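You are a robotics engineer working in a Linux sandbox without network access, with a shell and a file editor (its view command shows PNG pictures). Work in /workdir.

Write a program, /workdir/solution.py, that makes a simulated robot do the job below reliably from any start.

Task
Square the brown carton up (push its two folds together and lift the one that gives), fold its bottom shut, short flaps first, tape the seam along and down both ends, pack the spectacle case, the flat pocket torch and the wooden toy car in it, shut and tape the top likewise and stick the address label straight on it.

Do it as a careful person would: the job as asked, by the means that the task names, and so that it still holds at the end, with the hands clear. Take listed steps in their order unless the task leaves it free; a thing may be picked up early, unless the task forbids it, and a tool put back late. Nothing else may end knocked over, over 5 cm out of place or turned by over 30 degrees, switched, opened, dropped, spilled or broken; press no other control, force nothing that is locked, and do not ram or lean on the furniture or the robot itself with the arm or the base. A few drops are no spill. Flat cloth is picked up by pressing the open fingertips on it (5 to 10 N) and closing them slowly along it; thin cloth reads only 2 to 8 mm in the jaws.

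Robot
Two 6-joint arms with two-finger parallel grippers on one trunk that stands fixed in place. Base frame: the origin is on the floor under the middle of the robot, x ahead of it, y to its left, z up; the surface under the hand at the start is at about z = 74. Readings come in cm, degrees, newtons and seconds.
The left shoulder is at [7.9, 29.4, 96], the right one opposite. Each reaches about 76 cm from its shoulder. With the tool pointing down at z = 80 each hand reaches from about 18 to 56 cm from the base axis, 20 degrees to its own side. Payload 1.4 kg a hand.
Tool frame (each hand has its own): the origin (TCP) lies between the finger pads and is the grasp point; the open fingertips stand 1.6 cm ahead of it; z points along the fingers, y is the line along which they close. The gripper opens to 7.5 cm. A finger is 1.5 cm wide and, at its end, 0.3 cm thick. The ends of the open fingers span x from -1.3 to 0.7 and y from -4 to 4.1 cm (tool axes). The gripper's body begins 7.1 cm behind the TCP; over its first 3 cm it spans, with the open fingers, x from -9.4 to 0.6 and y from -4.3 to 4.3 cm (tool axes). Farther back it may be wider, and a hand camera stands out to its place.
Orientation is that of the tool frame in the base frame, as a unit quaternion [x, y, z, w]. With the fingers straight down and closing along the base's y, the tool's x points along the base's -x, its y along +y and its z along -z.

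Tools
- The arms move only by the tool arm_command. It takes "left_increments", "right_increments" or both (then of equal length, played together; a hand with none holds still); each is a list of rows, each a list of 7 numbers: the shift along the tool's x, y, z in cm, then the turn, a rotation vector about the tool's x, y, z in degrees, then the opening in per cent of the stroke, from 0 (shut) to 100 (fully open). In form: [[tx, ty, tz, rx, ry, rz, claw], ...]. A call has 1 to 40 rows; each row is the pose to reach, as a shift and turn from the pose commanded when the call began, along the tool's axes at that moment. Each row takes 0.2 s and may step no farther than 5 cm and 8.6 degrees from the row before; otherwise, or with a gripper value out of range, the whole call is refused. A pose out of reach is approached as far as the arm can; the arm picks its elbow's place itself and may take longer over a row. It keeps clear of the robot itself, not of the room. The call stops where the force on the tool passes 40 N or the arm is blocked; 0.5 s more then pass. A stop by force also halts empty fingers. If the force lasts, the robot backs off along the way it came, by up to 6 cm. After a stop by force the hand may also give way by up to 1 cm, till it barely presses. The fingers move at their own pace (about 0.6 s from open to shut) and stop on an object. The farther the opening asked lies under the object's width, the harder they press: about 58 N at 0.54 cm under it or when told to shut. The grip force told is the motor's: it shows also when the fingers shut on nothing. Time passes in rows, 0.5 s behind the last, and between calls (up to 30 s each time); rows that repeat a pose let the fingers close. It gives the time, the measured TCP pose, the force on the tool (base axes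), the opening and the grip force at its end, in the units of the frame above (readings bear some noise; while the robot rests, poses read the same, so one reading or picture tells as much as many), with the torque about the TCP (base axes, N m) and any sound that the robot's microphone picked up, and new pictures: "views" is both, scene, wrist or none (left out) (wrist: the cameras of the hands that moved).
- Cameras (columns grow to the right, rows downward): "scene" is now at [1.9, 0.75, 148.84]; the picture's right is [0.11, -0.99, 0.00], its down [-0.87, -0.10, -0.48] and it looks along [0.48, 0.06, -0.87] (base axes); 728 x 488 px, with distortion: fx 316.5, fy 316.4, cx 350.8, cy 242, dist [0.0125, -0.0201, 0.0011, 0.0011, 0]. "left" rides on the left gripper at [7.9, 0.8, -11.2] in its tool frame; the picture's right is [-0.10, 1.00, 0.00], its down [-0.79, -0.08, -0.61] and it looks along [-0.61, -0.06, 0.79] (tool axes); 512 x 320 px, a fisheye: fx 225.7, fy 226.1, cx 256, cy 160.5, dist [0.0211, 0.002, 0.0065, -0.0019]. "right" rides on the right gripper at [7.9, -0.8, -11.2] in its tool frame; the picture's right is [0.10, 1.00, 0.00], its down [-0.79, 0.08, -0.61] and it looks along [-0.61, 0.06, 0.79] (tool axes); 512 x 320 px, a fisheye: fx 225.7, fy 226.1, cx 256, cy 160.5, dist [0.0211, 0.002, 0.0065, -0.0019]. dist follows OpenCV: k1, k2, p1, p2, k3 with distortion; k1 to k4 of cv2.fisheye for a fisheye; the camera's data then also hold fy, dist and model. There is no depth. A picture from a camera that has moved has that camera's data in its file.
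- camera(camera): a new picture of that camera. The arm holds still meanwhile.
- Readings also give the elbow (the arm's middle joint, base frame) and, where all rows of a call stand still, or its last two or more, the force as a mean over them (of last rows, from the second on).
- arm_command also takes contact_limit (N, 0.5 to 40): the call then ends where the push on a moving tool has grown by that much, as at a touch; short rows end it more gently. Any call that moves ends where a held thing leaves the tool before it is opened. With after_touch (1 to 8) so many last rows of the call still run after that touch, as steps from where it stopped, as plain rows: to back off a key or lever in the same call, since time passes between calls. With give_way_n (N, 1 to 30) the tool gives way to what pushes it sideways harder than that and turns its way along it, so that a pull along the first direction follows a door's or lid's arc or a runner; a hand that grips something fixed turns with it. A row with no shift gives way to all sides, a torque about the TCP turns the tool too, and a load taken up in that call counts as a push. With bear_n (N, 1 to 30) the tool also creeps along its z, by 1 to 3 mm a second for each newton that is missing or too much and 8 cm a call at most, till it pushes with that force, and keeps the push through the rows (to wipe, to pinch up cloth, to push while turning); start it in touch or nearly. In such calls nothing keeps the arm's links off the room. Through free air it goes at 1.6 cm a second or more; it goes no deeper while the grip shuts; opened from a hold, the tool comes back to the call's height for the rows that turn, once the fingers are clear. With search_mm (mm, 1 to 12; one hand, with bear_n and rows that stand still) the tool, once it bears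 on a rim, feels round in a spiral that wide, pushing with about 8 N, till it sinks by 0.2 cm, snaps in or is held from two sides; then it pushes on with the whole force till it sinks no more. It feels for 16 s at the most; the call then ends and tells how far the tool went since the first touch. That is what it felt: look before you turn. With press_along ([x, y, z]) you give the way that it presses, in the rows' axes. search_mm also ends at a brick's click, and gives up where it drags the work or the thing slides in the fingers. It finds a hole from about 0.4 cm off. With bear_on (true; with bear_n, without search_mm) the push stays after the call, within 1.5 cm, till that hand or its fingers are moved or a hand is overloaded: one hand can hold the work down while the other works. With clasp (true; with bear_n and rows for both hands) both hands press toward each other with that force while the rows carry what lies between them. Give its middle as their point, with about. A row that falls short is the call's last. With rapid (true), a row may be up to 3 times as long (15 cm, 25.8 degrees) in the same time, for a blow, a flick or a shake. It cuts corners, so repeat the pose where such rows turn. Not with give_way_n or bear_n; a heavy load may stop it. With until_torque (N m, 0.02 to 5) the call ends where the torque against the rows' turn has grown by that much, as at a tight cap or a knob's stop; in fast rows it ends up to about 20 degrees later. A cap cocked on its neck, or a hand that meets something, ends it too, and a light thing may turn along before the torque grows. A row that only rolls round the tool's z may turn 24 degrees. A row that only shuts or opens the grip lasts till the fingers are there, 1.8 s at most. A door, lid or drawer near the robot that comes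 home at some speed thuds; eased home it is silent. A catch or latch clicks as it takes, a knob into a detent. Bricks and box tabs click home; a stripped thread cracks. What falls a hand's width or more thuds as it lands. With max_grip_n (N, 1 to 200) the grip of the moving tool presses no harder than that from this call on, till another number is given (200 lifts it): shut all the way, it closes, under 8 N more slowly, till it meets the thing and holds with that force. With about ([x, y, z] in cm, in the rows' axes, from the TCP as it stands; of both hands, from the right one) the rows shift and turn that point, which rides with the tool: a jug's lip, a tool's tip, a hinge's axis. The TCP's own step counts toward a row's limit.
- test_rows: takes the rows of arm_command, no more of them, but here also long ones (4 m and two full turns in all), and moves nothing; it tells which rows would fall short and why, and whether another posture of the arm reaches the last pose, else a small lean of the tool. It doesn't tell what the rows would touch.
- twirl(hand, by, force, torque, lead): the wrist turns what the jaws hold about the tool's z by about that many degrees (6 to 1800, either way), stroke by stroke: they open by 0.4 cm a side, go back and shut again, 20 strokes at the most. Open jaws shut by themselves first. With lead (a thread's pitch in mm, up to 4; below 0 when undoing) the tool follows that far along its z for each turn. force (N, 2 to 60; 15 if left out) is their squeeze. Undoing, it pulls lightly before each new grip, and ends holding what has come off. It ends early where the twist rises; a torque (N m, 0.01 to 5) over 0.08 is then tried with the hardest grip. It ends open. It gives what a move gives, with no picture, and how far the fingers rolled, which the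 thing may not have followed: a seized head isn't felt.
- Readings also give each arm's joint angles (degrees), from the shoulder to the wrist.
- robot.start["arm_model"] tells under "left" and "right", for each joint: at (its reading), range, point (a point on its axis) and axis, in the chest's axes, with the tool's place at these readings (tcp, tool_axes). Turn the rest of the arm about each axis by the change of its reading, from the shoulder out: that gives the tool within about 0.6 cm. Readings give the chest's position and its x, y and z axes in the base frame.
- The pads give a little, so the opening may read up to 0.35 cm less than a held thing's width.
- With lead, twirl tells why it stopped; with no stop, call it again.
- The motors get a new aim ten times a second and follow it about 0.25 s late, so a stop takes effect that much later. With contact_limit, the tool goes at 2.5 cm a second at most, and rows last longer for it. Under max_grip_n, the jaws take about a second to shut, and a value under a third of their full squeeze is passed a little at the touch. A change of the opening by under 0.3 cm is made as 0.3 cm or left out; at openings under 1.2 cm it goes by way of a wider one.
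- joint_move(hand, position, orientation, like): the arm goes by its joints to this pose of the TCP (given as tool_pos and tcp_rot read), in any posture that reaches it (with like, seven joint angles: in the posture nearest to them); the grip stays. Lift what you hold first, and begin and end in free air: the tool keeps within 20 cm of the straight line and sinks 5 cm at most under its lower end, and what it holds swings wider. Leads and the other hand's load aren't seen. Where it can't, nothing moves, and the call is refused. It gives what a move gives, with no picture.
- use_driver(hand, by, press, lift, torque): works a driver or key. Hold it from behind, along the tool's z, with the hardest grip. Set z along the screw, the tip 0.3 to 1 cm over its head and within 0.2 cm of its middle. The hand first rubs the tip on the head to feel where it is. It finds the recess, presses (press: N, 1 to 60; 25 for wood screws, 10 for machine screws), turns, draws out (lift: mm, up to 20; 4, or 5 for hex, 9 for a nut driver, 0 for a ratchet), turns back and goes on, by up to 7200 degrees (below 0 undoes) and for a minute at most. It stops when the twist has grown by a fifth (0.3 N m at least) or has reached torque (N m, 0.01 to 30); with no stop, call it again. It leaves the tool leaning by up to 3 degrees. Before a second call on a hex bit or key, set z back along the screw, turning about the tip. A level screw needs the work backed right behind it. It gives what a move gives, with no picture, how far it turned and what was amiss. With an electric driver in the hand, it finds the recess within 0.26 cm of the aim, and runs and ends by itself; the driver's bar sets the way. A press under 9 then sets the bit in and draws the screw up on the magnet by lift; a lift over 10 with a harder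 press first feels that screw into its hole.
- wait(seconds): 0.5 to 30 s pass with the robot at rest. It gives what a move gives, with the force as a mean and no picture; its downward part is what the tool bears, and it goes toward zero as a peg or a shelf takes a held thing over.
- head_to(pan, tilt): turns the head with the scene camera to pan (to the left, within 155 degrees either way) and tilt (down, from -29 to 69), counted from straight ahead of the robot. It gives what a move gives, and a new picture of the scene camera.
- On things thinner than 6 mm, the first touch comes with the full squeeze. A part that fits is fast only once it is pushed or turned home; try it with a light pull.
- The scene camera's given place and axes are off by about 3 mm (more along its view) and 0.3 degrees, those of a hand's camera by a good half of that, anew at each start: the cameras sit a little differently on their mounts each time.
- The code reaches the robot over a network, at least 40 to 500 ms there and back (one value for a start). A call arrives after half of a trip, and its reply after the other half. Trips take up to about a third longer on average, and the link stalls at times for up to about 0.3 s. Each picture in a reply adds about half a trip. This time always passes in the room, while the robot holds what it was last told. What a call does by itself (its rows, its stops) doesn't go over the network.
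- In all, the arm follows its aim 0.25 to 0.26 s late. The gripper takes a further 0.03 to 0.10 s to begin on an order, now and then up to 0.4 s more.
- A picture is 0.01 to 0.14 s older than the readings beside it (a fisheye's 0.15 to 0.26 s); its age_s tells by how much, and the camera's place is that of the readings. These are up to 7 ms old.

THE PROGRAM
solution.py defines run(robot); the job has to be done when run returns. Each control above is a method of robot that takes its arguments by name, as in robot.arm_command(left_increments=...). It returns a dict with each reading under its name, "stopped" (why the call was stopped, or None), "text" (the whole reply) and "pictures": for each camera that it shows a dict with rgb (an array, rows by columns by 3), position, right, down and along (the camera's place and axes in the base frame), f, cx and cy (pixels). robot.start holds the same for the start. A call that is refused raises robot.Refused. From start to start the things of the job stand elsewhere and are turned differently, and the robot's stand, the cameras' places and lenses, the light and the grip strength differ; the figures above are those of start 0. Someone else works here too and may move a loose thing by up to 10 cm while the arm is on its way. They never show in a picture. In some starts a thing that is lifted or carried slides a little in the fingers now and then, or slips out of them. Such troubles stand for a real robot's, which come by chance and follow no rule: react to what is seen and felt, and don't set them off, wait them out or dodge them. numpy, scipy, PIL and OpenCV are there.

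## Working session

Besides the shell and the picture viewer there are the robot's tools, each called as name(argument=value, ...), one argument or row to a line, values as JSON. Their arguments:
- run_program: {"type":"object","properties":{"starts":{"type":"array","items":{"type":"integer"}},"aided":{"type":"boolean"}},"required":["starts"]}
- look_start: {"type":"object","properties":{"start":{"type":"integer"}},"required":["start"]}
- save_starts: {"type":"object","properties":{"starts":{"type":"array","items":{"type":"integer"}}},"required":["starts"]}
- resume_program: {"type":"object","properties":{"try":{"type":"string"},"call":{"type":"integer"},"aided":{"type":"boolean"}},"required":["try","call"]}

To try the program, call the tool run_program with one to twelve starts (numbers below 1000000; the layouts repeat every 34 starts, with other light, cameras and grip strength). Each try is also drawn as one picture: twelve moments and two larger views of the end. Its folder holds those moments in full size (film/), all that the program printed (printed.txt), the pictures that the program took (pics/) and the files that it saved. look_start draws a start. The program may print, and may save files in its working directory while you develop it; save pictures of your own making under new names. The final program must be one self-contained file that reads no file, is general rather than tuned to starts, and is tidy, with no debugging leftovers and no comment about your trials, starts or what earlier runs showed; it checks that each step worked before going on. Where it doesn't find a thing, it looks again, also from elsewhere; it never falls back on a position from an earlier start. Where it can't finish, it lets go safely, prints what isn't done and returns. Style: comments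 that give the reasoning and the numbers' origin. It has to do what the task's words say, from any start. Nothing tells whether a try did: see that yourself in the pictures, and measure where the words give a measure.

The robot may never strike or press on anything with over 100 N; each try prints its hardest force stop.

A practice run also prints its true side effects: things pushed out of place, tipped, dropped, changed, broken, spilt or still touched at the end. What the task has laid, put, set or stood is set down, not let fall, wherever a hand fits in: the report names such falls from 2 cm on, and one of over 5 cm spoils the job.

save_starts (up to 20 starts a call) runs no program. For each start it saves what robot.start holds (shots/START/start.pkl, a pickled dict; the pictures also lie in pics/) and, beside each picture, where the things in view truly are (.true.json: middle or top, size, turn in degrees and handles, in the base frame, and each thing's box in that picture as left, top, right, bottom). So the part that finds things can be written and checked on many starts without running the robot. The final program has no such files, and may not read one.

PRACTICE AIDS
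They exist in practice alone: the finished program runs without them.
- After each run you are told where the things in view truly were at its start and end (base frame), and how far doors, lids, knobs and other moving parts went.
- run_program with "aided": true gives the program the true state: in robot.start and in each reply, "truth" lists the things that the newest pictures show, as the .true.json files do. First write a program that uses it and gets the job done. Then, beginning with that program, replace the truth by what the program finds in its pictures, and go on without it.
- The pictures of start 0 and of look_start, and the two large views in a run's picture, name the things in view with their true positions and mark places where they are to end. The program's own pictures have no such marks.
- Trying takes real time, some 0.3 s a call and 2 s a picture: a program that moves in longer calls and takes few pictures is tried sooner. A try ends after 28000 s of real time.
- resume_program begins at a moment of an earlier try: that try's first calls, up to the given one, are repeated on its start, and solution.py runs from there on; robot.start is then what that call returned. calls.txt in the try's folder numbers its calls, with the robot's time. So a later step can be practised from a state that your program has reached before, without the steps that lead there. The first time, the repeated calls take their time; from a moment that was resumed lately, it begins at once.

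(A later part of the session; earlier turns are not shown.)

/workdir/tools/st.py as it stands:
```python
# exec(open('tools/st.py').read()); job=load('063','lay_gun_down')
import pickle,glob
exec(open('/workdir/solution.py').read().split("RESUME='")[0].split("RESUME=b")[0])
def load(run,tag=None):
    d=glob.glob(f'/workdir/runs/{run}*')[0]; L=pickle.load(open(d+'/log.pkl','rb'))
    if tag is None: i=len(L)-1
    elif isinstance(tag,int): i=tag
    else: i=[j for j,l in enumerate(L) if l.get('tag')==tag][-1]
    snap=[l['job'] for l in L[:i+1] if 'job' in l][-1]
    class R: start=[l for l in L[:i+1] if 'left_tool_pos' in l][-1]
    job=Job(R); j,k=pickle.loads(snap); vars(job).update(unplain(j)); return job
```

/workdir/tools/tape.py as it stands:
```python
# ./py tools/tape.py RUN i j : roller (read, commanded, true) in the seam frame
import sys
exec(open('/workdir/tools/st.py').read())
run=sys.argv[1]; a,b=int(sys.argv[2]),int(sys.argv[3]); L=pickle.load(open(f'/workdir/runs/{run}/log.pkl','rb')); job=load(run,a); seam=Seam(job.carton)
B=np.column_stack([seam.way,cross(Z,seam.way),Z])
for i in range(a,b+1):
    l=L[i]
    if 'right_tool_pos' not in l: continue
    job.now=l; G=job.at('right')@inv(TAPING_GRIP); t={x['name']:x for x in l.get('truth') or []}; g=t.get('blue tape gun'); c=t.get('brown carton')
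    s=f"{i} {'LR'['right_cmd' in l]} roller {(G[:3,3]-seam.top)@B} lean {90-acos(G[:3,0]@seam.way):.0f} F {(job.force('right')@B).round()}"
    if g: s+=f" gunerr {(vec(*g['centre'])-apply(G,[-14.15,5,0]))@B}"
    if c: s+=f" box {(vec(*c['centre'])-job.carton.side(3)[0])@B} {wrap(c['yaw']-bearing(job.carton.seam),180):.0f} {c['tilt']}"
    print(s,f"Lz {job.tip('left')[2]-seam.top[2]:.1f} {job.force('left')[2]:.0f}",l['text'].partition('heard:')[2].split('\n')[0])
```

```bash
cd /workdir && cat src/steps3.py
```

```text
# ---------------------------------------------------------------- forming the carton
# Angle of the short walls and the squeeze (N) at it, which falls as the walls get a lever. Past 100 degrees a wall
# would meet the left hand.
SQUEEZE = [(2, 24), (4, 24), (7, 23), (15, 16), (22, 12), (35, 8), (50, 6), (70, 4), (90, 4), (102, 4)]
SPRUNG = 45  # about where the walls spring back to
OUTWARD = {"left": -1, "right": 1}


def on_its_side(flat, shear):
    """The flat carton with its short walls raised, on the long wall that was under."""
    right = flat[:3, 0]
    T = pose(flat[:3, 3] + (cos(shear) - 1) * WIDTH / 2 * right, frame(cross(right, Z), x=right))
    return Carton(T, shear).resting()


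def at_fold(hand, flat, slope, angle=2, force=0.0, outside=0.0, height=0.7):
    """The closed finger ends against a fold, pressing toward the other one. The right fold rises with the angle.

    The hand's slope is its tilt away from the carton, its lean toward the robot, a half turn or none, and how much nearer
    to the robot than the fold's middle it is. A leaning hand rolls, so that the lowest corner of its finger ends leads.
    """
    tilt, lean, roll, nearer = slope
    out = OUTWARD[hand] * flat[:3, 0]
    middle = flat[:3, 3] - nearer * flat[:3, 1] + height * Z
    p = middle + ((LENGTH + WIDTH) / 2 + outside) * out
    push = -force * cos(angle / 2) * out
    if hand == "right":
        p = p + WIDTH * (out * (cos(angle) - cos(2)) + Z * (sin(angle) - sin(2)))
        push = force * unit(middle - (LENGTH + WIDTH) / 2 * out - p)
    else:
        p = p + np.clip(angle - 50, 0, 40) / 80 * Z
        tilt += max(0, angle - 100 + 0.75 * (90 - 2 * tilt)) * 0.4
    R = frame(-Z * cos(tilt) - out * sin(tilt), x=-flat[:3, 1]) @ rot(Z, roll + OUTWARD[hand] * min(lean, 20))
    return loaded(hand, tip_at(p, rot(flat[:3, 0], lean) @ R), (push, p))


def folds_plan(job, stages, skip=()):
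    """Slopes with which both hands can follow the carton through stages of its flat place, the angle and the force.

    If they only slide it, the hands may stand more upright, and they may be at the flaps' edges too.
    """
    def way(hand, tilt, lean, roll, nearer):
        slope = tilt, lean, roll, nearer
        if not (lean and roll) and all(solve(hand, at_fold(hand, flat, slope, *stage))[1] > 2 for flat, *stage in stages):
            return (come_down(at_fold(hand, stages[0][0], slope, outside=2.8))
                    + [at_fold(hand, flat, slope, angle) for flat, angle, _ in stages])

    def cost(tilt, lean, roll, nearer):
        return 0.04 * abs(tilt - tilts[0]) + 0.015 * lean + 0.3 * nearer / places[-1]

    tilts, places = ((28, 20, 36), (0, 3)) if stages[-1][1] > 2 else ((15, 25, 35), (0, 5, 10))
    best = Plan(-99.0, None, None)
    for nearer in places:
        if best.score < 0.8:
            plan = job.choose_both(way, [tilts, range(0, 51, 10), (0, 180), [nearer]], opening=0, enough=2.0, cost=cost,
                                   skip=["carton", *skip])
            best = max(best, plan, key=lambda entry: entry.score)
    return best


def feel_table(job, plan):
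    """Brings the finger ends down beside the folds and gives the height that they read on the table."""
    flat = job.places["carton"]
    for hand in HANDS:
        job.opening[hand] = 0
        job.travel(hand, shifted(plan.way[hand][0], Z))
    if not job.find("carton", job.look()) or differ(job.places["carton"], flat, 1.2, 4):
        raise Missed("the carton has moved")
    job.put("carton", flat)
    job.glide(**{h: [job.ahead(h, shifted(plan.way[h][1], 1.1 * Z))] for h in HANDS}, step=1)
    return {h: tip[2] - TABLE for h, tip in job.feel(HANDS, -Z).items()}


class Squeeze:
    """Both hands on the folds of the flat carton.

    Pushed at its outer corners the carton is at dead centre, and only a push at the creases between the two layers opens
    it. These lie 0.35 and 0.9 cm over the table. So the hands' height is put right again and again as the wrists bend.
    """

    def __init__(self, job, plan, heights):
        self.job, self.slopes, self.flat, self.angle = job, plan.choice, job.places["carton"], 2
        felt = feel_table(job, plan)
        # A leaning hand that drags on the table digs in, so the hands keep above it till they have met the folds.
        job.glide(**{h: [shifted(job.aim[h], Z)] for h in HANDS})
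        self.height = {h: felt[h] + max(above, 0.45) for h, above in zip(HANDS, heights)}
        self.outside, self.lift = dict.fromkeys(HANDS, 2.2), dict.fromkeys(HANDS, 0.3)
        self.level(0)
        self.level(0)
        # The command for a push lies higher than the fold, so the hands must touch before they push.
        for outside in np.arange(0.4, -2.5, -0.45):
            self.outside = dict.fromkeys(HANDS, outside)
            self.follow([(2, 0)], step=0.7)
            if self.slack() < -1.1:
                self.outside = {h: outside + self.behind(h) for h in HANDS}
                self.height = {h: felt[h] + above for h, above in zip(HANDS, heights)}
                return
        raise Stopped("the fingers do not meet the folds")

    def unloaded(self, hand):
        return apply(at_fold(hand, self.flat, self.slopes[hand], self.angle, 0, self.outside[hand], self.height[hand]), TIP)

    def behind(self, hand):
        return OUTWARD[hand] * self.flat[:3, 0] @ (self.job.tip(hand) - self.unloaded(hand))

    def slack(self):
        """How much nearer to each other the finger ends are than they should be."""
        return -sum(map(self.behind, HANDS))

    def follow(self, stages, **options):
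        # Each newton bends the hand down by 0.013 cm more than it reads.
        self.job.glide(**{h: [at_fold(h, self.flat, self.slopes[h], angle, force, self.outside[h],
                                      self.height[h] + self.lift[h] + 0.013 * force) for angle, force in stages]
                          for h in HANDS}, **options)
        self.angle = stages[-1][0]

    def level(self, force):
        self.follow([(self.angle, force)], step=0.7)
        for h in HANDS:
            self.lift[h] += np.clip(self.unloaded(h)[2] + 0.013 * force - self.job.tip(h)[2], -0.4, 0.4)

    def hold(self, force):
        self.level(force)
        if self.slack() > 1 + force / 12:
            raise Stopped("a finger has slid over its fold")

    def carry(self, goal, force, up):
        """Takes the carton to another place, so far above the table."""
        self.height = {h: z + up for h, z in self.height.items()}
        for self.flat in [self.flat] * (up > 0) + slide_way(self.flat, goal):
            self.job.put("carton", self.flat)
            self.hold(force)
        self.height = {h: z - up for h, z in self.height.items()}


def leave_folds(job, flat):
    job.glide(**{h: [shifted(job.aim[h], out * OUTWARD[h] * flat[:3, 0] + up * (Z - 0.3 * X)) for out, up in ((3, 1.5), (3, 7))]
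                 for h in HANDS if differ(job.aim[h], PARKED[h], 15, 180)})


def slide_way(flat, goal, count=0):
    return [blend(flat, goal, t) for t in np.linspace(0, 1, count or 1 + steps(flat, goal, 2.5, 5))]


def sliding(flat, goal):
    return [(place, 2, 5) for place in slide_way(flat, goal, 4)]


def opening(flat, goal):
    return ([(flat, *SQUEEZE[0])] + [(place, *SQUEEZE[3]) for place in slide_way(flat, goal, 3)]
            + [(goal, *stage) for stage in SQUEEZE[6::3]] + [(goal, 80, 4), (goal, SPRUNG, 0)])


def slide_carton(job, goal):
    """Slides the flat carton between the finger ends, which just clear the table."""
    plan = feasible(folds_plan(job, sliding(job.places["carton"], goal)), "slide the carton", -2.5)
    squeeze = Squeeze(job, plan, (0.35, 0.6))
    squeeze.carry(goal, 3.5, 0)
    squeeze.level(0)


def open_carton(job, goal, height, harder):
    """Squeezes the two folds together and lifts the right one on its arc. Once the folds have opened a little they are
    grooves that hold the finger ends, and the carton can be carried by them to where it is wanted next."""
    flat = job.places["carton"]
    squeeze = Squeeze(job, feasible(folds_plan(job, opening(flat, goal)), "reach the carton's folds", -2.5), (0.15, height))
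    stages = [(angle, min(31, force * harder)) for angle, force in SQUEEZE]
    for share in (0.3, 0.55, 0.8, 1):
        squeeze.hold(share * stages[0][1])
    squeeze.follow(stages[:4], step=1)
    if differ(flat, goal, 0.01, 1):
        squeeze.carry(goal, stages[3][1], 1.0)
    squeeze.follow(stages[3:7], step=1)
    # At 50 degrees, a carton that has come up flat keeps the hands 3.7 cm farther apart.
    if squeeze.slack() < -1.5:
        return squeeze.follow([(35, 6), (20, 6), (7, 6), (2, 5), (2, 0)], step=1)
    squeeze.follow(SQUEEZE[7:], step=1)
    job.call("wait", seconds=8)
    squeeze.follow([(90, 3), (70, 2), (55, 1), (SPRUNG, 0)], step=1.5)


def choose_places(job):
    """Where to open the carton, which is where it lies if the hands have room there, and where to leave it for standing
    it up. The loose things are taken to be away, and the room that all this takes is reserved."""
    flat, loose = job.places["carton"], ["tape gun", *GOODS]
    fixed = job.others("carton", *loose)
    places = [lying(*p) for p in itertools.product((38, 41, 44, 47, 50), range(-30, -9, 4), range(-120, -69, 10))]
    places = [T for T in places if room(filled(KINDS["carton"].blocks(T)), fixed) > 1.5]

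    def first_good(candidates, rate, good):
        best = (-99, None, None)
        for place in candidates:
            best = max(best, (*rate(place, best[0]), place), key=lambda entry: entry[0])
            if best[0] > good:
                break
        if best[1] is None:
            raise Failed("found no place to open the carton")
        return best[1:]

    def rate_opening(place, to_beat):
        plans = [folds_plan(job, opening(place, place), loose)]
        if place is not flat and plans[0].score > to_beat:
            plans.append(folds_plan(job, sliding(flat, place), loose))
        return min(plan.score for plan in plans), plans

    def rate_leaving(place, to_beat):
        plans = [stand_plan(job, carton_way(job, on_its_side(place, SPRUNG), loose), loose)]
        plans[0] = plans[0]._replace(way={"left": plans[0].way})
        if plans[0].score > to_beat:
            plans.append(folds_plan(job, opening(start, place), loose))
        return min(plans[0].score, plans[-1].score + 1), plans

    before, start = first_good([flat] + sorted(places, key=lambda T: gap(T, flat) @ vec(1, 0.3)), rate_opening, -0.2)
    places.sort(key=lambda T: gap(T, lying(48, -20, -85)) @ vec(1, 0.2) + 0.3 * gap(T, start)[0])
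    after, goal = first_good([start] + places, rate_leaving, 0.8)
    swept = [KINDS["carton"].blocks(T) for T in slide_way(flat, start) + slide_way(start, goal)]
    swept += [carton.blocks() for carton in carton_way(job, on_its_side(goal, SPRUNG), loose)]
    hands = [b for plan in before + after for hand, way in plan.way.items() for b in job.shapes(hand, way, 0)]
    job.reserve(np.vstack([*map(filled, swept), *hands]))
    return start, goal


def square_up(job):
    """From try to try, the right hand meets its fold at another height and the squeeze gets harder."""
    tries = [(0.9, 1), (1.1, 1.15), (0.75, 1.3), (1.0, 1.3), (1.25, 1.3), (0.6, 1.3), (0.9, 1.3)]
    for _ in range(16):
        start, goal = choose_places(job)
        if make_room(job):
            continue
        try:
            if differ(start, job.places["carton"], 0.01, 1):
                slide_carton(job, start)
            elif tries:
                open_carton(job, goal, *tries.pop(0))
        except Missed:
            job.search("carton")
            continue
        except Stopped:
            pass
        flat = job.places["carton"]
        leave_folds(job, flat)
        if job.see_carton(on_its_side(flat, 25), shear=23) and job.carton.shear > 18:
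            return job.reserve()
        job.put("carton", flat)
        job.search("carton")
    raise Failed("the carton did not open")


def see_again(job, shear=0):
    if not job.see_carton(job.carton, shear):
        raise Failed("lost sight of the carton")
    return job.carton


def still_there(job, shear=0):
    before = job.carton
    return not differ(see_again(job, shear).T, before.T, 1.5, 5)


def again_if_missed(step):
    """Repeats a step if the carton turns out to be elsewhere before the hand has done anything to it."""
    def repeated(job, *args):
        for _ in range(4):
            try:
                return step(job, *args)
            except Missed:
                pass
        return step(job, *args)
    return repeated


def arrive(job, hand, opening, T, shear=0):
    job.opening[hand] = opening
    job.travel(hand, T)
    if not still_there(job, shear):
        raise Missed("the carton does not stay in place")


def grasp_flap(job, hand, opening, way, shear=0):
    arrive(job, hand, opening, way[0], shear)
    job.move(hand, *[job.ahead(hand, T) for T in way[1:]], step=1.5)
    job.jaws(hand, 0)
    if not CARD / 3 < job.width(hand) < 1:
        job.missed.append(way[-1])
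        job.jaws(hand, opening)
        job.move(hand, *way[-2::-1])
        see_again(job, shear)
        raise Missed("cannot get hold of a flap")
    job.missed.clear()


def pinch(along, slant, flip, reach=5.8):
    """The hand on a flap, in the flap's frame. With a slant of 90 it comes along the crease."""
    return pose([along, 0, reach], frame(vec(sin(slant), 0, -cos(slant)), y=flip * Y))


def at_bench(job, carton, shear):
    """The carton on the bench. However it is sheared, its far wall is in the same place."""
    carton = carton.but(T=job.bench, shear=shear)
    return carton.moved((job.bench[:3, 1] - carton.across) * WIDTH / 2).resting()


def carton_way(job, start, skip=()):
    """Poses of the carton from lying to standing on the bench, on the way that keeps farthest from other things."""
    goal = at_bench(job, start, start.shear)
    yaw = wrap(bearing(goal.seam) - bearing(start.seam))
    upright = pose(start.middle, goal.moved(yaw=-yaw).T[:3, :3])

    def way(lift, late_shift, late_turn):
        found = []
        for t in np.linspace(0, 1, 9):
            carton = start.but(T=blend(start.T, upright, min(1, 1.15 * t)))
            carton = carton.moved((goal.middle - start.middle) * t ** late_shift, yaw * t ** late_turn)
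            found.append(carton.resting(lift * min(1, 8 * t, 8 * (1 - t))))
        return found

    best = (-99, None)
    for choice in itertools.product((1.5, 5), (0.6, 1, 2), (0.6, 1, 2)):
        cartons = way(*choice)
        free = room(np.vstack([filled(c.blocks()) for c in cartons[1:-1]]), job.others("carton", *skip) + TRUNK)
        best = max(best, (free, cartons), key=lambda entry: entry[0])
        if free > 1.5:
            break
    return best[1]


def stand_plan(job, cartons, skip=()):
    """The flap bends outward as far as the hand must point down to take it, and keeps a third of that bend."""
    start = cartons[0]

    def way(bend, *choice):
        held = [c.hinge(1, -bend * max(0.35, 1 - i / 3)) @ pinch(*choice) for i, c in enumerate(cartons)]
        level = pose((start.hinge(1, 0) @ pinch(*choice))[:3, 3], held[0][:3, :3])
        return [shifted(level, 6 * start.axis), level, held[0]] + held

    work = [start.blocks()] * 2 + [c.blocks(held=1) for c in cartons[:1] + cartons]
    return job.choose("left", way, [range(5, 36, 10), (-3, 0, 3, 5, 7), range(-75, 16, 15), (1, -1)], work=work,
                      opening=[OPEN, OPEN, 4] + [1] * len(cartons), skip=["carton", *skip], enough=2.0,
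                      cost=lambda bend, along, slant, flip: 0.02 * bend + 0.08 * max(0, bend - 25) + 0.05 * abs(along))


@again_if_missed
def stand_up(job):
    """Takes the lying carton by its upper long flap and stands it on the bench. The left hand keeps hold."""
    cartons = carton_way(job, job.carton)
    plan = feasible(stand_plan(job, cartons), "stand the carton up", -3)
    grasp_flap(job, "left", OPEN, plan.way[:3], 6 * (job.carton.lower is not None))
    job.move("left", *plan.way[4:], step=1.5, turn=4, hold=1)
    job.put_carton(cartons[-1].folded(1, -0.35 * plan.choice[0]))


def off_flap(job, hand, k):
    """Opens a pinch and leaves over the flap's edge."""
    job.jaws(hand, 3.5)
    job.move(hand, shifted(job.aim[hand], 5.5 * job.carton.hinge(k)[:3, 2]))


SPREAD = -38  # a long flap that is bent out so far springs back to about -17 degrees


@again_if_missed
def take_near_flap(job, cartons=(), mates=None):
    """The right hand takes the near long flap from above, with a grip that it can keep through these poses of the
    carton. It keeps to the right half, since the left hand will work at the other end."""
    cartons = [job.carton] * 2 + [job.carton.folded(3, SPREAD), *cartons]

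    def way(*choice):
        held = [c.hinge(3) @ pinch(*choice) for c in cartons]
        return [shifted(held[0], 5 * Z)] + held[1:]

    plan = feasible(job.choose("right", way, [(4, 6, 8), range(-75, 46, 15), (1, -1)], skip=["carton"], enough=2.0,
                               opening=[OPEN] * 2 + [2] * (len(cartons) - 2), work=[c.blocks() for c in cartons],
                               mates=mates and mates[:1] * 3 + mates,
                               cost=lambda along, slant, flip: 0.1 * (8 - along) + 0.01 * abs(slant + 15)), "take the near flap")
    grasp_flap(job, "right", OPEN, plan.way[:2])
    return pinch(*plan.choice)


def steer(job, hand):
    """Slides the held carton back to the bench: each pinch turns it by the few degrees that the hand is off."""
    seen = see_again(job)
    goal = at_bench(job, seen, seen.shear)
    job.move(hand, goal.T @ inv(seen.T) @ job.aim[hand], step=1, turn=3)
    job.put_carton(goal)


def set_square(job):
    """Shears the tube to square by its two long flaps: as far past it as it goes first, since the creases keep only two
    thirds of a bend."""
    job.carton = job.carton.but(shear=job.carton.shear + 10)
    carton, flaps = see_again(job, 20), {"left": 1, "right": 3}
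    if differ(carton.T, at_bench(job, carton, carton.shear).T, 2, 6):
        steer(job, "left")
        carton = see_again(job, 10)

    def stages(*shears):
        return [at_bench(job, carton, shear).moved(0.6 * Z - 5 * max(0, -cos(shear)) * job.bench[:3, 0]) for shear in shears]

    def follow(cartons, **options):
        job.glide(**{h: [c.hinge(k) @ grips[h] for c in cartons] for h, k in flaps.items()}, step=1, **options)

    grips, check = {"left": inv(carton.hinge(1)) @ job.aim["left"]}, [carton] + stages(carton.shear, 90, 133)
    grips["right"] = take_near_flap(job, check, job.shapes("left", [c.hinge(1) @ grips["left"] for c in check]))
    follow(stages(*np.linspace(carton.shear, 133, 9)))
    job.call("wait", seconds=10)
    square = at_bench(job, carton, 90).folded(1, 0)
    follow(stages(*range(120, 89, -10)) + [square], hold=2)
    job.put_carton(square)
    for hand, k in flaps.items():
        off_flap(job, hand, k)
    job.park("left")
    see_again(job, 10)
```

```bash
cd /workdir && cat src/steps1.py src/e40.py && ./py tools/tape.py 072_start17 280 307
```

```text
# ---------------------------------------------------------------- keeping track
# Both arms turned out to the sides, and head poses (pan, tilt). From the first, the whole table shows.
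PARKED = {hand: chain(hand, vec(yaw, -5, 5, 80, 0, 0))[0] for hand, yaw in zip(HANDS, (82, -82))}
HEAD_POSES = [(-12, 58), (20, 55), (-40, 55), (-12, 40)]
OPEN = 7.5


class Job(Arms):
    """The arms, and what is known about the things on the table."""

    def __init__(self, robot):
        super().__init__(robot)
        self.places, self.colours, self.head = {}, {}, None
        self.outline = self.carton = self.bench = self.gun_home = self.gun_spot = None
        self.reserved = np.zeros((0, 4))  # balls round what the coming moves will sweep over

    def put(self, name, T):
        self.places[name], self.blocks[name] = T, KINDS[name].blocks(T)

    def remove(self, name):
        self.places.pop(name, None)
        self.blocks.pop(name, None)

    def put_carton(self, carton):
        self.remove("carton")
        self.carton, self.blocks["carton"] = carton, carton.hull()

    def reserve(self, spheres=np.zeros((0, 4))):
        self.reserved = spheres[spheres[:, 2] - spheres[:, 3] < TABLE + 8]

    def others(self, *names):
        return [block for name, blocks in self.blocks.items() if name not in names for block in blocks]

    def inside_edge(self, points):
        """How far the points all are within the table's edge."""
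        return min(cv2.pointPolygonTest(self.outline, (float(p[0]), float(p[1])), True) for p in points)

    def park(self, *hands):
        for hand in hands:
            if gap(self.aim[hand], PARKED[hand])[0] > 1:
                self.travel(hand, PARKED[hand])

    def look(self, camera="scene", head=HEAD_POSES[0]):
        if camera == "scene" and head != self.head:
            reply, self.head = self.call("head_to", pan=head[0], tilt=head[1]), head
        else:
            reply = self.call("camera", camera=camera)
        pic = reply["pictures"][camera]
        colour = table_colour(pic["rgb"])
        if colour is not None:
            self.colours[camera] = colour
        if not self.colours:
            raise Failed("cannot see the table")
        colour = self.colours.get(camera, next(iter(self.colours.values())))
        return Sight(pic, colour, self.at(camera)[:3, 3] if camera in HANDS else None)

    def find(self, name, sight):
        """Looks for a thing where no other one is known to be. Tells whether it showed."""
        known = self.places.get(name)
        if sight.fisheye:
            allowed = sight.draw([prism(known, circle(0, 0, 32), 0, 0)]) > 0
        else:
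            allowed = grown(sight.draw([prism(pose(TABLE * Z), self.outline[:, 0], 0, 0)]), 3)
        solids = [solid for n, T in self.places.items() if n != name for solid in KINDS[n].solids(T)]
        if solids:
            allowed &= ~grown(sight.draw(solids), 3)
        T = KINDS[name].find(sight, allowed)
        if T is not None:
            # The goods are the same from either end: keep the end that was meant.
            turn = 180 if name in GOODS and known is not None and T[:3, 0] @ known[:3, 0] < 0 else 0
            self.put(name, T @ pose(0 * Z, rot(Z, turn)))
        return T is not None

    def search(self, *names):
        """Looks for things with the head, from pose to pose and with the free arms out of the way."""
        self.park(*[hand for hand in HANDS if not len(self.load[hand])])
        for head in HEAD_POSES:
            sight = self.look(head=head)
            if self.outline is None:
                self.outline = sight.table()
            names = [name for name in names if not self.find(name, sight)]
            if not names:
                return
        raise Failed("cannot find the " + ", ".join(names))

    def see_carton(self, guess, shear=0, around=1.5):
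        """Fits the carton's place on the table, and its shear within so many degrees. None if it doesn't fit."""
        def model(x, y, yaw, more=0):
            return guess.but(shear=guess.shear + more).moved(vec(x, y, 0), yaw).resting()

        for head in HEAD_POSES[:3]:
            sight = self.look(head=head)
            hidden = sight.behind(np.vstack([self.body(hand) for hand in HANDS]), 0.7) & ~sight.mask("table")
            score = np.where(sight.mask("card", "tape"), 1.0, np.where(hidden | sight.mask("red", "blue", "lime"), 0.0, -1.0))
            shifts = np.linspace(-around, around, 2 * int(around / 2.5) + 1)
            shears = [(more,) for more in np.linspace(-shear, shear, 5)] if shear else [()]
            starts = [(x, y, 0, *more) for x in shifts for y in shifts for more in shears]
            found, share, against = sight.fit(score, lambda *p: model(*p).panels(), starts, (2, 2, 8, 10)[:len(starts[0])])
            drawn = sight.draw(model(*found).panels())
            known = [solid for name, T in self.places.items() for solid in KINDS[name].solids(T)]
            beside = sight.mask("card") & grown(drawn, 20) & ~grown(drawn | sight.draw(known), 2)
            if TRACE: print("      fit %.2f %.2f %.3f" % (share, against, beside.sum() / drawn.sum()))
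            if share > 0.4 and against < 0.08 and beside.sum() < 0.06 * drawn.sum():
                self.put_carton(model(*found))
                return self.carton
        return self.see_carton(guess, shear, 10) if around < 10 else None


def choose_bench(job):
    """Where the carton is to stand for folding and taping.

    By the joints' ranges, the right hand can draw the tape gun along a seam that heads -57 degrees through (46, -23)
    while the left one holds the flaps; nearer to the robot, the seam has to be farther right and more across.
    The place gives way to the table's edge, the feeder and the leaflet.
    """
    def place(nearer, aside, turn):
        return lying(46 - nearer, -23 - 0.4 * nearer + aside, -57 - 0.7 * nearer + turn)

    def worth(nearer, aside, turn):
        body = Block(place(nearer, aside, turn) @ pose(10 * Z), (LENGTH + 0.7, WIDTH + 0.7, 20))
        free = room(body.balls(), job.blocks["label"] + job.blocks["leaflet"])
        edge = job.inside_edge(corners(body))
        return min(free, 6) + 2 * min(edge, 1) - 0.25 * abs(nearer) - 0.3 * abs(aside) - 0.2 * abs(turn)

    return place(*max(itertools.product(range(-3, 9), (-4, -2, 0, 2, 4), (-5, 0, 5)), key=lambda choice: worth(*choice)))


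def bench_room(job):
    """The part of the table that the carton takes up at the bench, with room for shearing it and for the tape gun."""
    return Block(job.bench @ pose(-1.5 * X), (41, 23, 40))
def main(job):
    KEEP['label']=1
    job.search(*KINDS); job.bench=choose_bench(job); mark('survey')
    square_up(job); job.park('right'); stand_up(job); set_square(job); ready_gun(job)
    shut_end(job); tape_seam(job); turn_over(job)
    pack(job)
    shut_end(job); tape_seam(job); stick_label(job); return_gun(job); mark('done')
281 L roller [-16.6   6.2  -5.1] lean 17 F [ 3.  1. -6.] gunerr [ 1.3  0.4 -0.7] box [-0.6 -0.1  0. ] -0 90 Lz 0.3 16 
282 R roller [-17.8  -0.   -5.1] lean 8 F [ 3.  2. -4.] gunerr [ 0.9  0.8 -1.1] box [-0.6 -0.1  0. ] -0 90 Lz 0.3 16 
283 R roller [-15.5  -0.6  -5.2] lean 3 F [-6.  0. -4.] gunerr [ 0.4  0.8 -1.3] box [-0.6 -0.1  0. ] -0 90 Lz 0.3 16  rip
284 R roller [-15.6  -0.   -5.2] lean 8 F [-0.  2. -5.] gunerr [ 0.5  0.8 -1. ] box [-0.6 -0.1  0. ] -0 90 Lz 0.3 16 
285 R roller [-15.6  -0.   -1.7] lean 8 F [-0.  1. -6.] gunerr [ 0.6  0.8 -1.1] box [-0.6 -0.1  0. ] -0 90 Lz 0.3 17 
286 R roller [-15.6  -0.1  -1.3] lean 8 F [ 1.  1. -7.] gunerr [ 0.6  0.8 -1.1] box [-0.6 -0.1  0. ] -0 90 Lz 0.3 16 
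287 R roller [-15.7  -0.1  -0.9] lean 8 F [ 2.  1. -6.] gunerr [ 0.6  0.8 -1. ] box [-0.6 -0.1  0. ] -0 90 Lz 0.3 17 
288 R roller [-15.6  -0.1  -0.5] lean 8 F [ 1.  2. -6.] gunerr [ 0.6  0.9 -1. ] box [-0.6 -0.1  0. ] -0 90 Lz 0.3 17 
289 R roller [-15.   -0.1   0.3] lean 9 F [-0.  1. -5.] gunerr [ 0.7  0.9 -1. ] box [-0.6 -0.1  0. ] -0 90 Lz 0.3 16 
290 R roller [-14.6  -0.1   0.7] lean 10 F [-6.  0.  1.] gunerr [ 0.6  0.9 -1. ] box [-0.6 -0.1  0. ] -0 90 Lz 0.3 17 
291 R roller [-12.5   0.4   1.2] lean 14 F [ 3.  3. -5.] gunerr [ 0.7  0.8 -0.8] box [-0.6 -0.1  0. ] -0 90 Lz 0.3 17 
292 R roller [-4.6 -1.4  1.9] lean -4 F [-2.  0.  6.] gunerr [ 0.5  0.9 -1.5] box [-0.6 -0.2  0. ] -0 90 Lz 0.3 16  snap, rip, rip
293 R roller [ 0.6 -0.8  2.5] lean -10 F [-1. -2.  2.] gunerr [ 0.3  1.  -1.7] box [-0.6 -0.2  0. ] -0 90 Lz 0.3 17  rip
294 L roller [ 0.6 -0.8  2.5] lean -10 F [-2. -1.  3.] gunerr [ 0.3  1.  -1.8] box [-0.5 -0.2  0. ] -0 90 Lz 5.0 -0 
295 L roller [ 0.6 -0.8  2.5] lean -10 F [-0. -1.  1.] gunerr [ 0.3  1.  -1.8] box [-0.6 -0.1  0. ] -0 90 Lz 4.0 -0 
296 L roller [ 0.7 -0.7  2.5] lean -10 F [-1. -0.  3.] gunerr [ 0.3  1.1 -1.7] box [-0.5  0.2  0. ] -0 90 Lz 0.2 23 
297 R roller [ 2.2 -0.7  3.3] lean -24 F [-1. -1.  2.] gunerr [-0.1  1.  -2.1] box [-0.6  0.3  0. ] -0 90 Lz 0.2 22  rip
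298 R roller [ 4.7 -0.2  3.6] lean -37 F [ 0. -1.  0.] gunerr [-0.6  0.8 -2.1] box [-0.5  0.3  0. ] -0 90 Lz 0.2 23  rip
299 R roller [6.  0.  3.6] lean -51 F [-0.  1.  2.] gunerr [-1.   0.5 -2. ] box [-0.5  0.3  0. ] -0 90 Lz 0.2 22 
300 R roller [11.7 -0.3  2.6] lean -49 F [ 1.  1. -4.] gunerr [-0.9  0.4 -1.9] box [-0.5  0.3  0. ] -0 90 Lz 0.2 23  rip
301 R roller [12.2 -0.1  1.6] lean -51 F [-0. -1. -3.] gunerr [-1.   0.3 -1.9] box [-0.5  0.3  0. ] -0 90 Lz 0.2 22 
302 R roller [11.3 -1.2  1. ] lean -48 F [ 9. -1. -3.] gunerr [-0.5  0.3 -2. ] box [-0.8  0.3  0. ] -0 90 Lz 0.2 22  rip
303 R roller [11.5 -0.2  1.7] lean -51 F [ 2.  2. -5.] gunerr [-0.7  0.3 -2. ] box [-0.8  0.3  0. ] -0 90 Lz 0.2 22 
304 R roller [11.5 -0.2 -2.4] lean -51 F [ 5.  1. -3.] gunerr [-0.7  0.3 -1.9] box [-0.8  0.3  0. ] -0 90 Lz 0.2 22  rip
305 R roller [11.3 -0.4 -2.2] lean -44 F [ 5. -1. -4.] gunerr [-0.5  0.5 -2.1] box [-0.8  0.3  0. ] -0 90 Lz 0.2 21  snap
306 R roller [17.3 -0.4  6.6] lean -22 F [ 0.  2. -6.] gunerr [-0.5  0.7 -2.4] box [-0.8  0.3  0. ] -0 90 Lz 0.2 21 
307 L roller [17.2 -0.4  6.6] lean -22 F [-0.  1. -4.] gunerr [-0.5  0.7 -2.4] box [-0.8  0.1  0. ] -0 90 Lz 4.8 -1 
```

```bash
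cd /workdir && cat tools/tape.py && cat src/dbg.py
```

```text
# ./py tools/tape.py RUN i j : roller (read, commanded, true) in the seam frame
import sys
exec(open('/workdir/tools/st.py').read())
run=sys.argv[1]; a,b=int(sys.argv[2]),int(sys.argv[3]); L=pickle.load(open(f'/workdir/runs/{run}/log.pkl','rb')); job=load(run,a); seam=Seam(job.carton)
B=np.column_stack([seam.way,cross(Z,seam.way),Z])
for i in range(a,b+1):
    l=L[i]
    if 'right_tool_pos' not in l: continue
    job.now=l; G=job.at('right')@inv(TAPING_GRIP); t={x['name']:x for x in l.get('truth') or []}; g=t.get('blue tape gun'); c=t.get('brown carton')
    s=f"{i} {'LR'['right_cmd' in l]} roller {(G[:3,3]-seam.top)@B} lean {90-acos(G[:3,0]@seam.way):.0f} F {(job.force('right')@B).round()}"
    if g: s+=f" gunerr {(vec(*g['centre'])-apply(G,[-14.15,5,0]))@B}"
    if c: s+=f" box {(vec(*c['centre'])-job.carton.side(3)[0])@B} {wrap(c['yaw']-bearing(job.carton.seam),180):.0f} {c['tilt']}"
    print(s,f"Lz {job.tip('left')[2]-seam.top[2]:.1f} {job.force('left')[2]:.0f}",l['text'].partition('heard:')[2].split('\n')[0])

import pickle, json, time, os, sys, itertools, traceback
np.set_printoptions(precision=1, suppress=True, linewidth=170)
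VERBOSE=False; DRY=False; TRUTH={}; LOG=[]; KEEP={}; RESUME=None; JOB=[]
def snapshot(s): return pickle.dumps(({k:v for k,v in vars(s).items() if k not in('robot','now')},KEEP)) if False else pickle.dumps((plain({k:v for k,v in vars(s).items() if k not in('robot','now','random')}),plain(KEEP)))
def plain(v):
    if isinstance(v,Block): return ('#B',v.T,v.half*2)
    if isinstance(v,Carton): return ('#C',v.T,v.shear,v.upper,v.lower)
    if isinstance(v,dict): return {k:plain(x) for k,x in v.items()}
    if isinstance(v,list): return [plain(x) for x in v]
    return v
def unplain(v):
    if isinstance(v,tuple) and v and isinstance(v[0],str) and v[0] in('#B','#C'): return (Block if v[0]=='#B' else Carton)(*v[1:])
    if isinstance(v,dict): return {k:unplain(x) for k,x in v.items()}
    if isinstance(v,list): return [unplain(x) for x in v]
    return v
_note=Arms.note
def note(s,r):
    if r.get('truth') and (r.get('pictures') or {}).get('scene') is not None:
        for k in [k for k,v in TRUTH.items() if 'now' in v]: del TRUTH[k]
    for t in r.get('truth') or []: TRUTH[t['name'].replace('brown carton ','')]=t
    LOG.append({k:v for k,v in r.items() if k!='pictures'})
    if 'heard:' in r.get('text',''):
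        heard=r['text'].split('heard:')[1].split('\n')[0].strip()
        if heard.replace('rip','').strip(', ') not in('','nothing'): print('   heard',len(LOG)-1,heard[:60])
    return _note(s,r)
Arms.note=note
def mark(tag):
    s=JOB[0]; LOG[-1]['job']=snapshot(s); LOG[-1]['known']=dict(TRUTH); LOG[-1]['tag']=tag
    print(f"== {tag} #{len(LOG)-1} t{s.now['t']:.0f} cpu{time.process_time():.0f}")
_play=Arms.play
def play(s,paths,**k):
    for h,p in paths.items():
        m=min(solve(h,T)[1] for T in p)
        if m<-1: print('  !! margin',len(LOG),h,round(m,1),solve(h,min(p,key=lambda T:solve(h,T)[1]))[0].round(),[f.name for f in traceback.extract_stack() if f.name not in('play','glide','move','jaws','follow','travel','settle')][-1])
    try: _play(s,paths,**k)
    finally:
        r=s.now; LOG[-1]['job']=snapshot(s)
        notes=[l for l in r['text'].split('\n') if l and not any(l.startswith(w) for w in('t:','left_','right_','chest','head pan','left joints allow','right joints allow','stops so far','heard'))]
        for h,p in paths.items():
            M=s.at(h); LOG[-1][h+'_cmd']=p[-1]
            if VERBOSE or r['stopped'] or notes: print(f"#{len(LOG)-1} t{r['t']:.0f} {h[0]}",M[:3,3].round(1),'e',(M[:3,3]-p[-1][:3,3]).round(1),round(gap(M,p[-1])[1]),'F',s.force(h).round(),'w',s.width(h),(r['stopped'] or '')[:90],' | '.join(notes)[:140])
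Arms.play=play
_init=Job.__init__
def init(s,robot):
    _init(s,robot); JOB[:]=[s]
    if RESUME:
        import base64,zlib
        R=pickle.loads(zlib.decompress(base64.b64decode(RESUME))); TRUTH.update(R['truth'])
        j,k=pickle.loads(R['job']); vars(s).update(unplain(j)); KEEP.update(unplain(k))
    LOG[-1].update(job=snapshot(s),known=dict(TRUTH))
Job.__init__=init
WHY={}
def why(s,hand,way,opening=None,skip=(),work=None,mates=None,**k):
    out=[]; held=len(s.load[hand])
    for i,(T,w) in enumerate(zip(way,np.broadcast_to(opening,len(way)))):
        q,m=solve(hand,T); j=np.minimum(q-Q_LO,Q_HI-q); out.append((m/5,i,'q%d=%d'%(j.argmin(),q[j.argmin()]) if j.min()<=m+1e-6 else 'reach'))
        b=s.shape(hand,q,w); rest=np.delete(b[held:],FINGER_ENDS,0); ids=np.delete(np.arange(len(b)-held),FINGER_ENDS)
        for n,ks in s.blocks.items():
            if n not in skip: out.append((room(b,ks),i,n))
        out.append((own_room(hand,b),i,'own')); out.append((2.5*((rest[:,2]-rest[:,3]).min()-TABLE),i,'table'))
        for n,blk in enumerate(work[i] if work else()):
            d=blk.distance(rest[:,:3])-rest[:,3]; out.append((2.5*d.min(),i,'work%d/ball%d'%(n,ids[d.argmin()])))
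        if mates: out.append((apart(b,mates[i])-ARMS_APART,i,'mate'))
    return '%s %s@%d=%.1f'%(hand[0],*min(out)[:0:-1],min(out)[0])
_choose=Arms.choose
def choose(s,hand,make,choices,cost=None,enough=3.0,**k):
    p=_choose(s,hand,make,choices,cost,enough,**k)
    if p.way: WHY[id(p.way)]=(p.way,why(s,hand,p.way,**k))
    return p
Arms.choose=choose
_feasible=feasible
def feasible(plan,what,least=-1.0):
    ways=plan.way.values() if isinstance(plan.way,dict) else [plan.way]
    if isinstance(plan.way,np.ndarray): return (print('  plan',round(float(plan.score),1),what,'()',plan.choice[0],plan.way[:2,3]) if VERBOSE or DRY or plan.score<0 or KEEP.get('plans') else 0) or _feasible(plan,what,least)
    if VERBOSE or DRY or plan.score<0 or KEEP.get('plans'): print('  plan',round(float(plan.score),1),what,tuple(plan.choice.values()) if isinstance(plan.choice,dict) else plan.choice,*[WHY.get(id(w),'--')[1] for w in ways])
    return _feasible(plan,what,least)
def state(tag=''):
    t=TRUTH; c=t.get('brown carton',{})
    g=lambda k:round(t[k]['now']) if k in t else '-'
    if c: print('   TRUTH',tag,c.get('centre'),c.get('yaw'),c.get('tilt'),'walls',*[g(k+' wall') for k in('left','back','right')],'bot',*[g(k+' bottom flap') for k in('left','right','front','back')],'top',*[g(k+' top flap') for k in('left','right','front','back')])
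def see(job,tag=''):
    if not DRY: job.look(); state(tag)
_see=Job.see_carton
def see_carton(s,guess,*a,**k):
    K=_see(s,guess,*a,**k); c=TRUTH.get('brown carton')
    if K is None: print('   carton not seen')
    elif c:
        e=min([K.side(i)[0]+.17*K.side(i)[2]-c['centre'] for i in(1,3)],key=np.linalg.norm); w=[TRUTH[n]['now'] for n in('left wall','right wall') if n in TRUTH]
        print('   seen',K.middle,round(bearing(K.seam)),round(K.shear),'moved',(K.middle-guess.middle)[:2],'err',e,round(wrap(bearing(K.seam)-c['yaw'],180)),'true shear',w[:1],'tilt',c['tilt'])
    return K
Job.see_carton=see_carton
def traced(f,n):
    def g(job,*a,**k):
        r=f(job,*a,**k)
        if KEEP.get('plans'): see(job)
        mark('moved '+a[0] if n.startswith('move_') else n+' '+a[0] if n=='pack_good' else n); return r
    return g
for _n in 'bend_right_flap iron_right_flap push_left_flap spread_near_flap hold_short_flaps finish_long_flap draw_tape move_good move_gun slide_carton square_up stand_up set_square shut_end tape_seam lay_over turn_over pack_good lay_label stick_label press_long_flaps'.split():
    if _n in globals(): globals()[_n]=traced(globals()[_n],_n)
TRACE=False
def true_roller(job,seam):
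    if DRY or TRACE<2: return ''
    job.look(); g=TRUTH.get('blue tape gun'); G=job.at('right')@inv(TAPING_GRIP); d=vec(*g['centre'])-apply(G,[-14.15,5,0]); return vec(d@seam.way,d@cross(seam.way,Z),d[2])
def true_label(job):
    l,c=TRUTH.get('address label'),TRUTH.get('brown carton')
    return l and c and 'true yaw %.0f'%wrap(l['yaw']-c['yaw'],90)+' tilt %d z'%l['tilt']+str(l.get('foot_top_z'))
def dry_patch():
    def roller(s,job):
        p=(job.aim['right']@inv(TAPING_GRIP))[:3,3]-s.top; a,z=p@s.way,p[2]
        return (a,1.2) if z>1.3 or abs(a)<8 and z>0 else (END*np.sign(a),z)
    Squeeze.slack=lambda s:-1.2; Seam.roller=roller; _d=draw_tape; Sight0=type('S',(),dict(mask=lambda s,*a:np.zeros((2,2),bool),draw=lambda s,*a:np.ones((2,2)))); _l=Job.look; Job.look=lambda s,*a,**k:(_l(s,*a,**k),Sight0())[1]
    globals().update(looks_shut=lambda job:True,see_label=lambda job,place:place); globals().update(shows_inside=lambda job,name:True,tape_shows=lambda job:True,draw_tape=lambda job:_d(job) or True)
def finish():
    pickle.dump(LOG,open('log.pkl','wb')); print(' '*2600)
def run(robot):
    job=Job(robot)
    try: main(job)
    except Exception as e:
        print('FAILED',repr(e),[f'{f.name}:{f.lineno}' for f in traceback.extract_tb(e.__traceback__)[2:] if f.name not in('g','repeated','feasible','play','glide','move')]); KEEP['failed']=repr(e)
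    if not DRY: job.call('head_to',pan=150,tilt=-20); finish()
def probe(job,tag=''):
    see(job,tag)
    for h in HANDS: print('      ',h[0],'tip',job.tip(h),'lag',job.tip(h)-apply(job.aim[h],TIP),'F',job.force(h).round())

_follow=Squeeze.follow
def follow(s,stages,**k):
    if not KEEP.get('probe') or DRY or len(stages)<3 or stages[0][0]>stages[-1][0]: return _follow(s,stages,**k)
    for st in stages:
        _follow(s,[st],**k); j=s.job; j.look(); c=TRUTH['brown carton']; w=[TRUTH[n]['now'] for n in('left wall','right wall') if n in TRUTH]
        print('     cmd',st[0],round(st[1]),'true',w[:1],'tilt',c['tilt'],'z',c['centre'][2],'slack %.1f'%s.slack(),*[(j.tip(h)[2]-s.unloaded(h)[2]).round(1) for h in HANDS],*[j.force(h)[1:].round() for h in HANDS])
Squeeze.follow=follow
```

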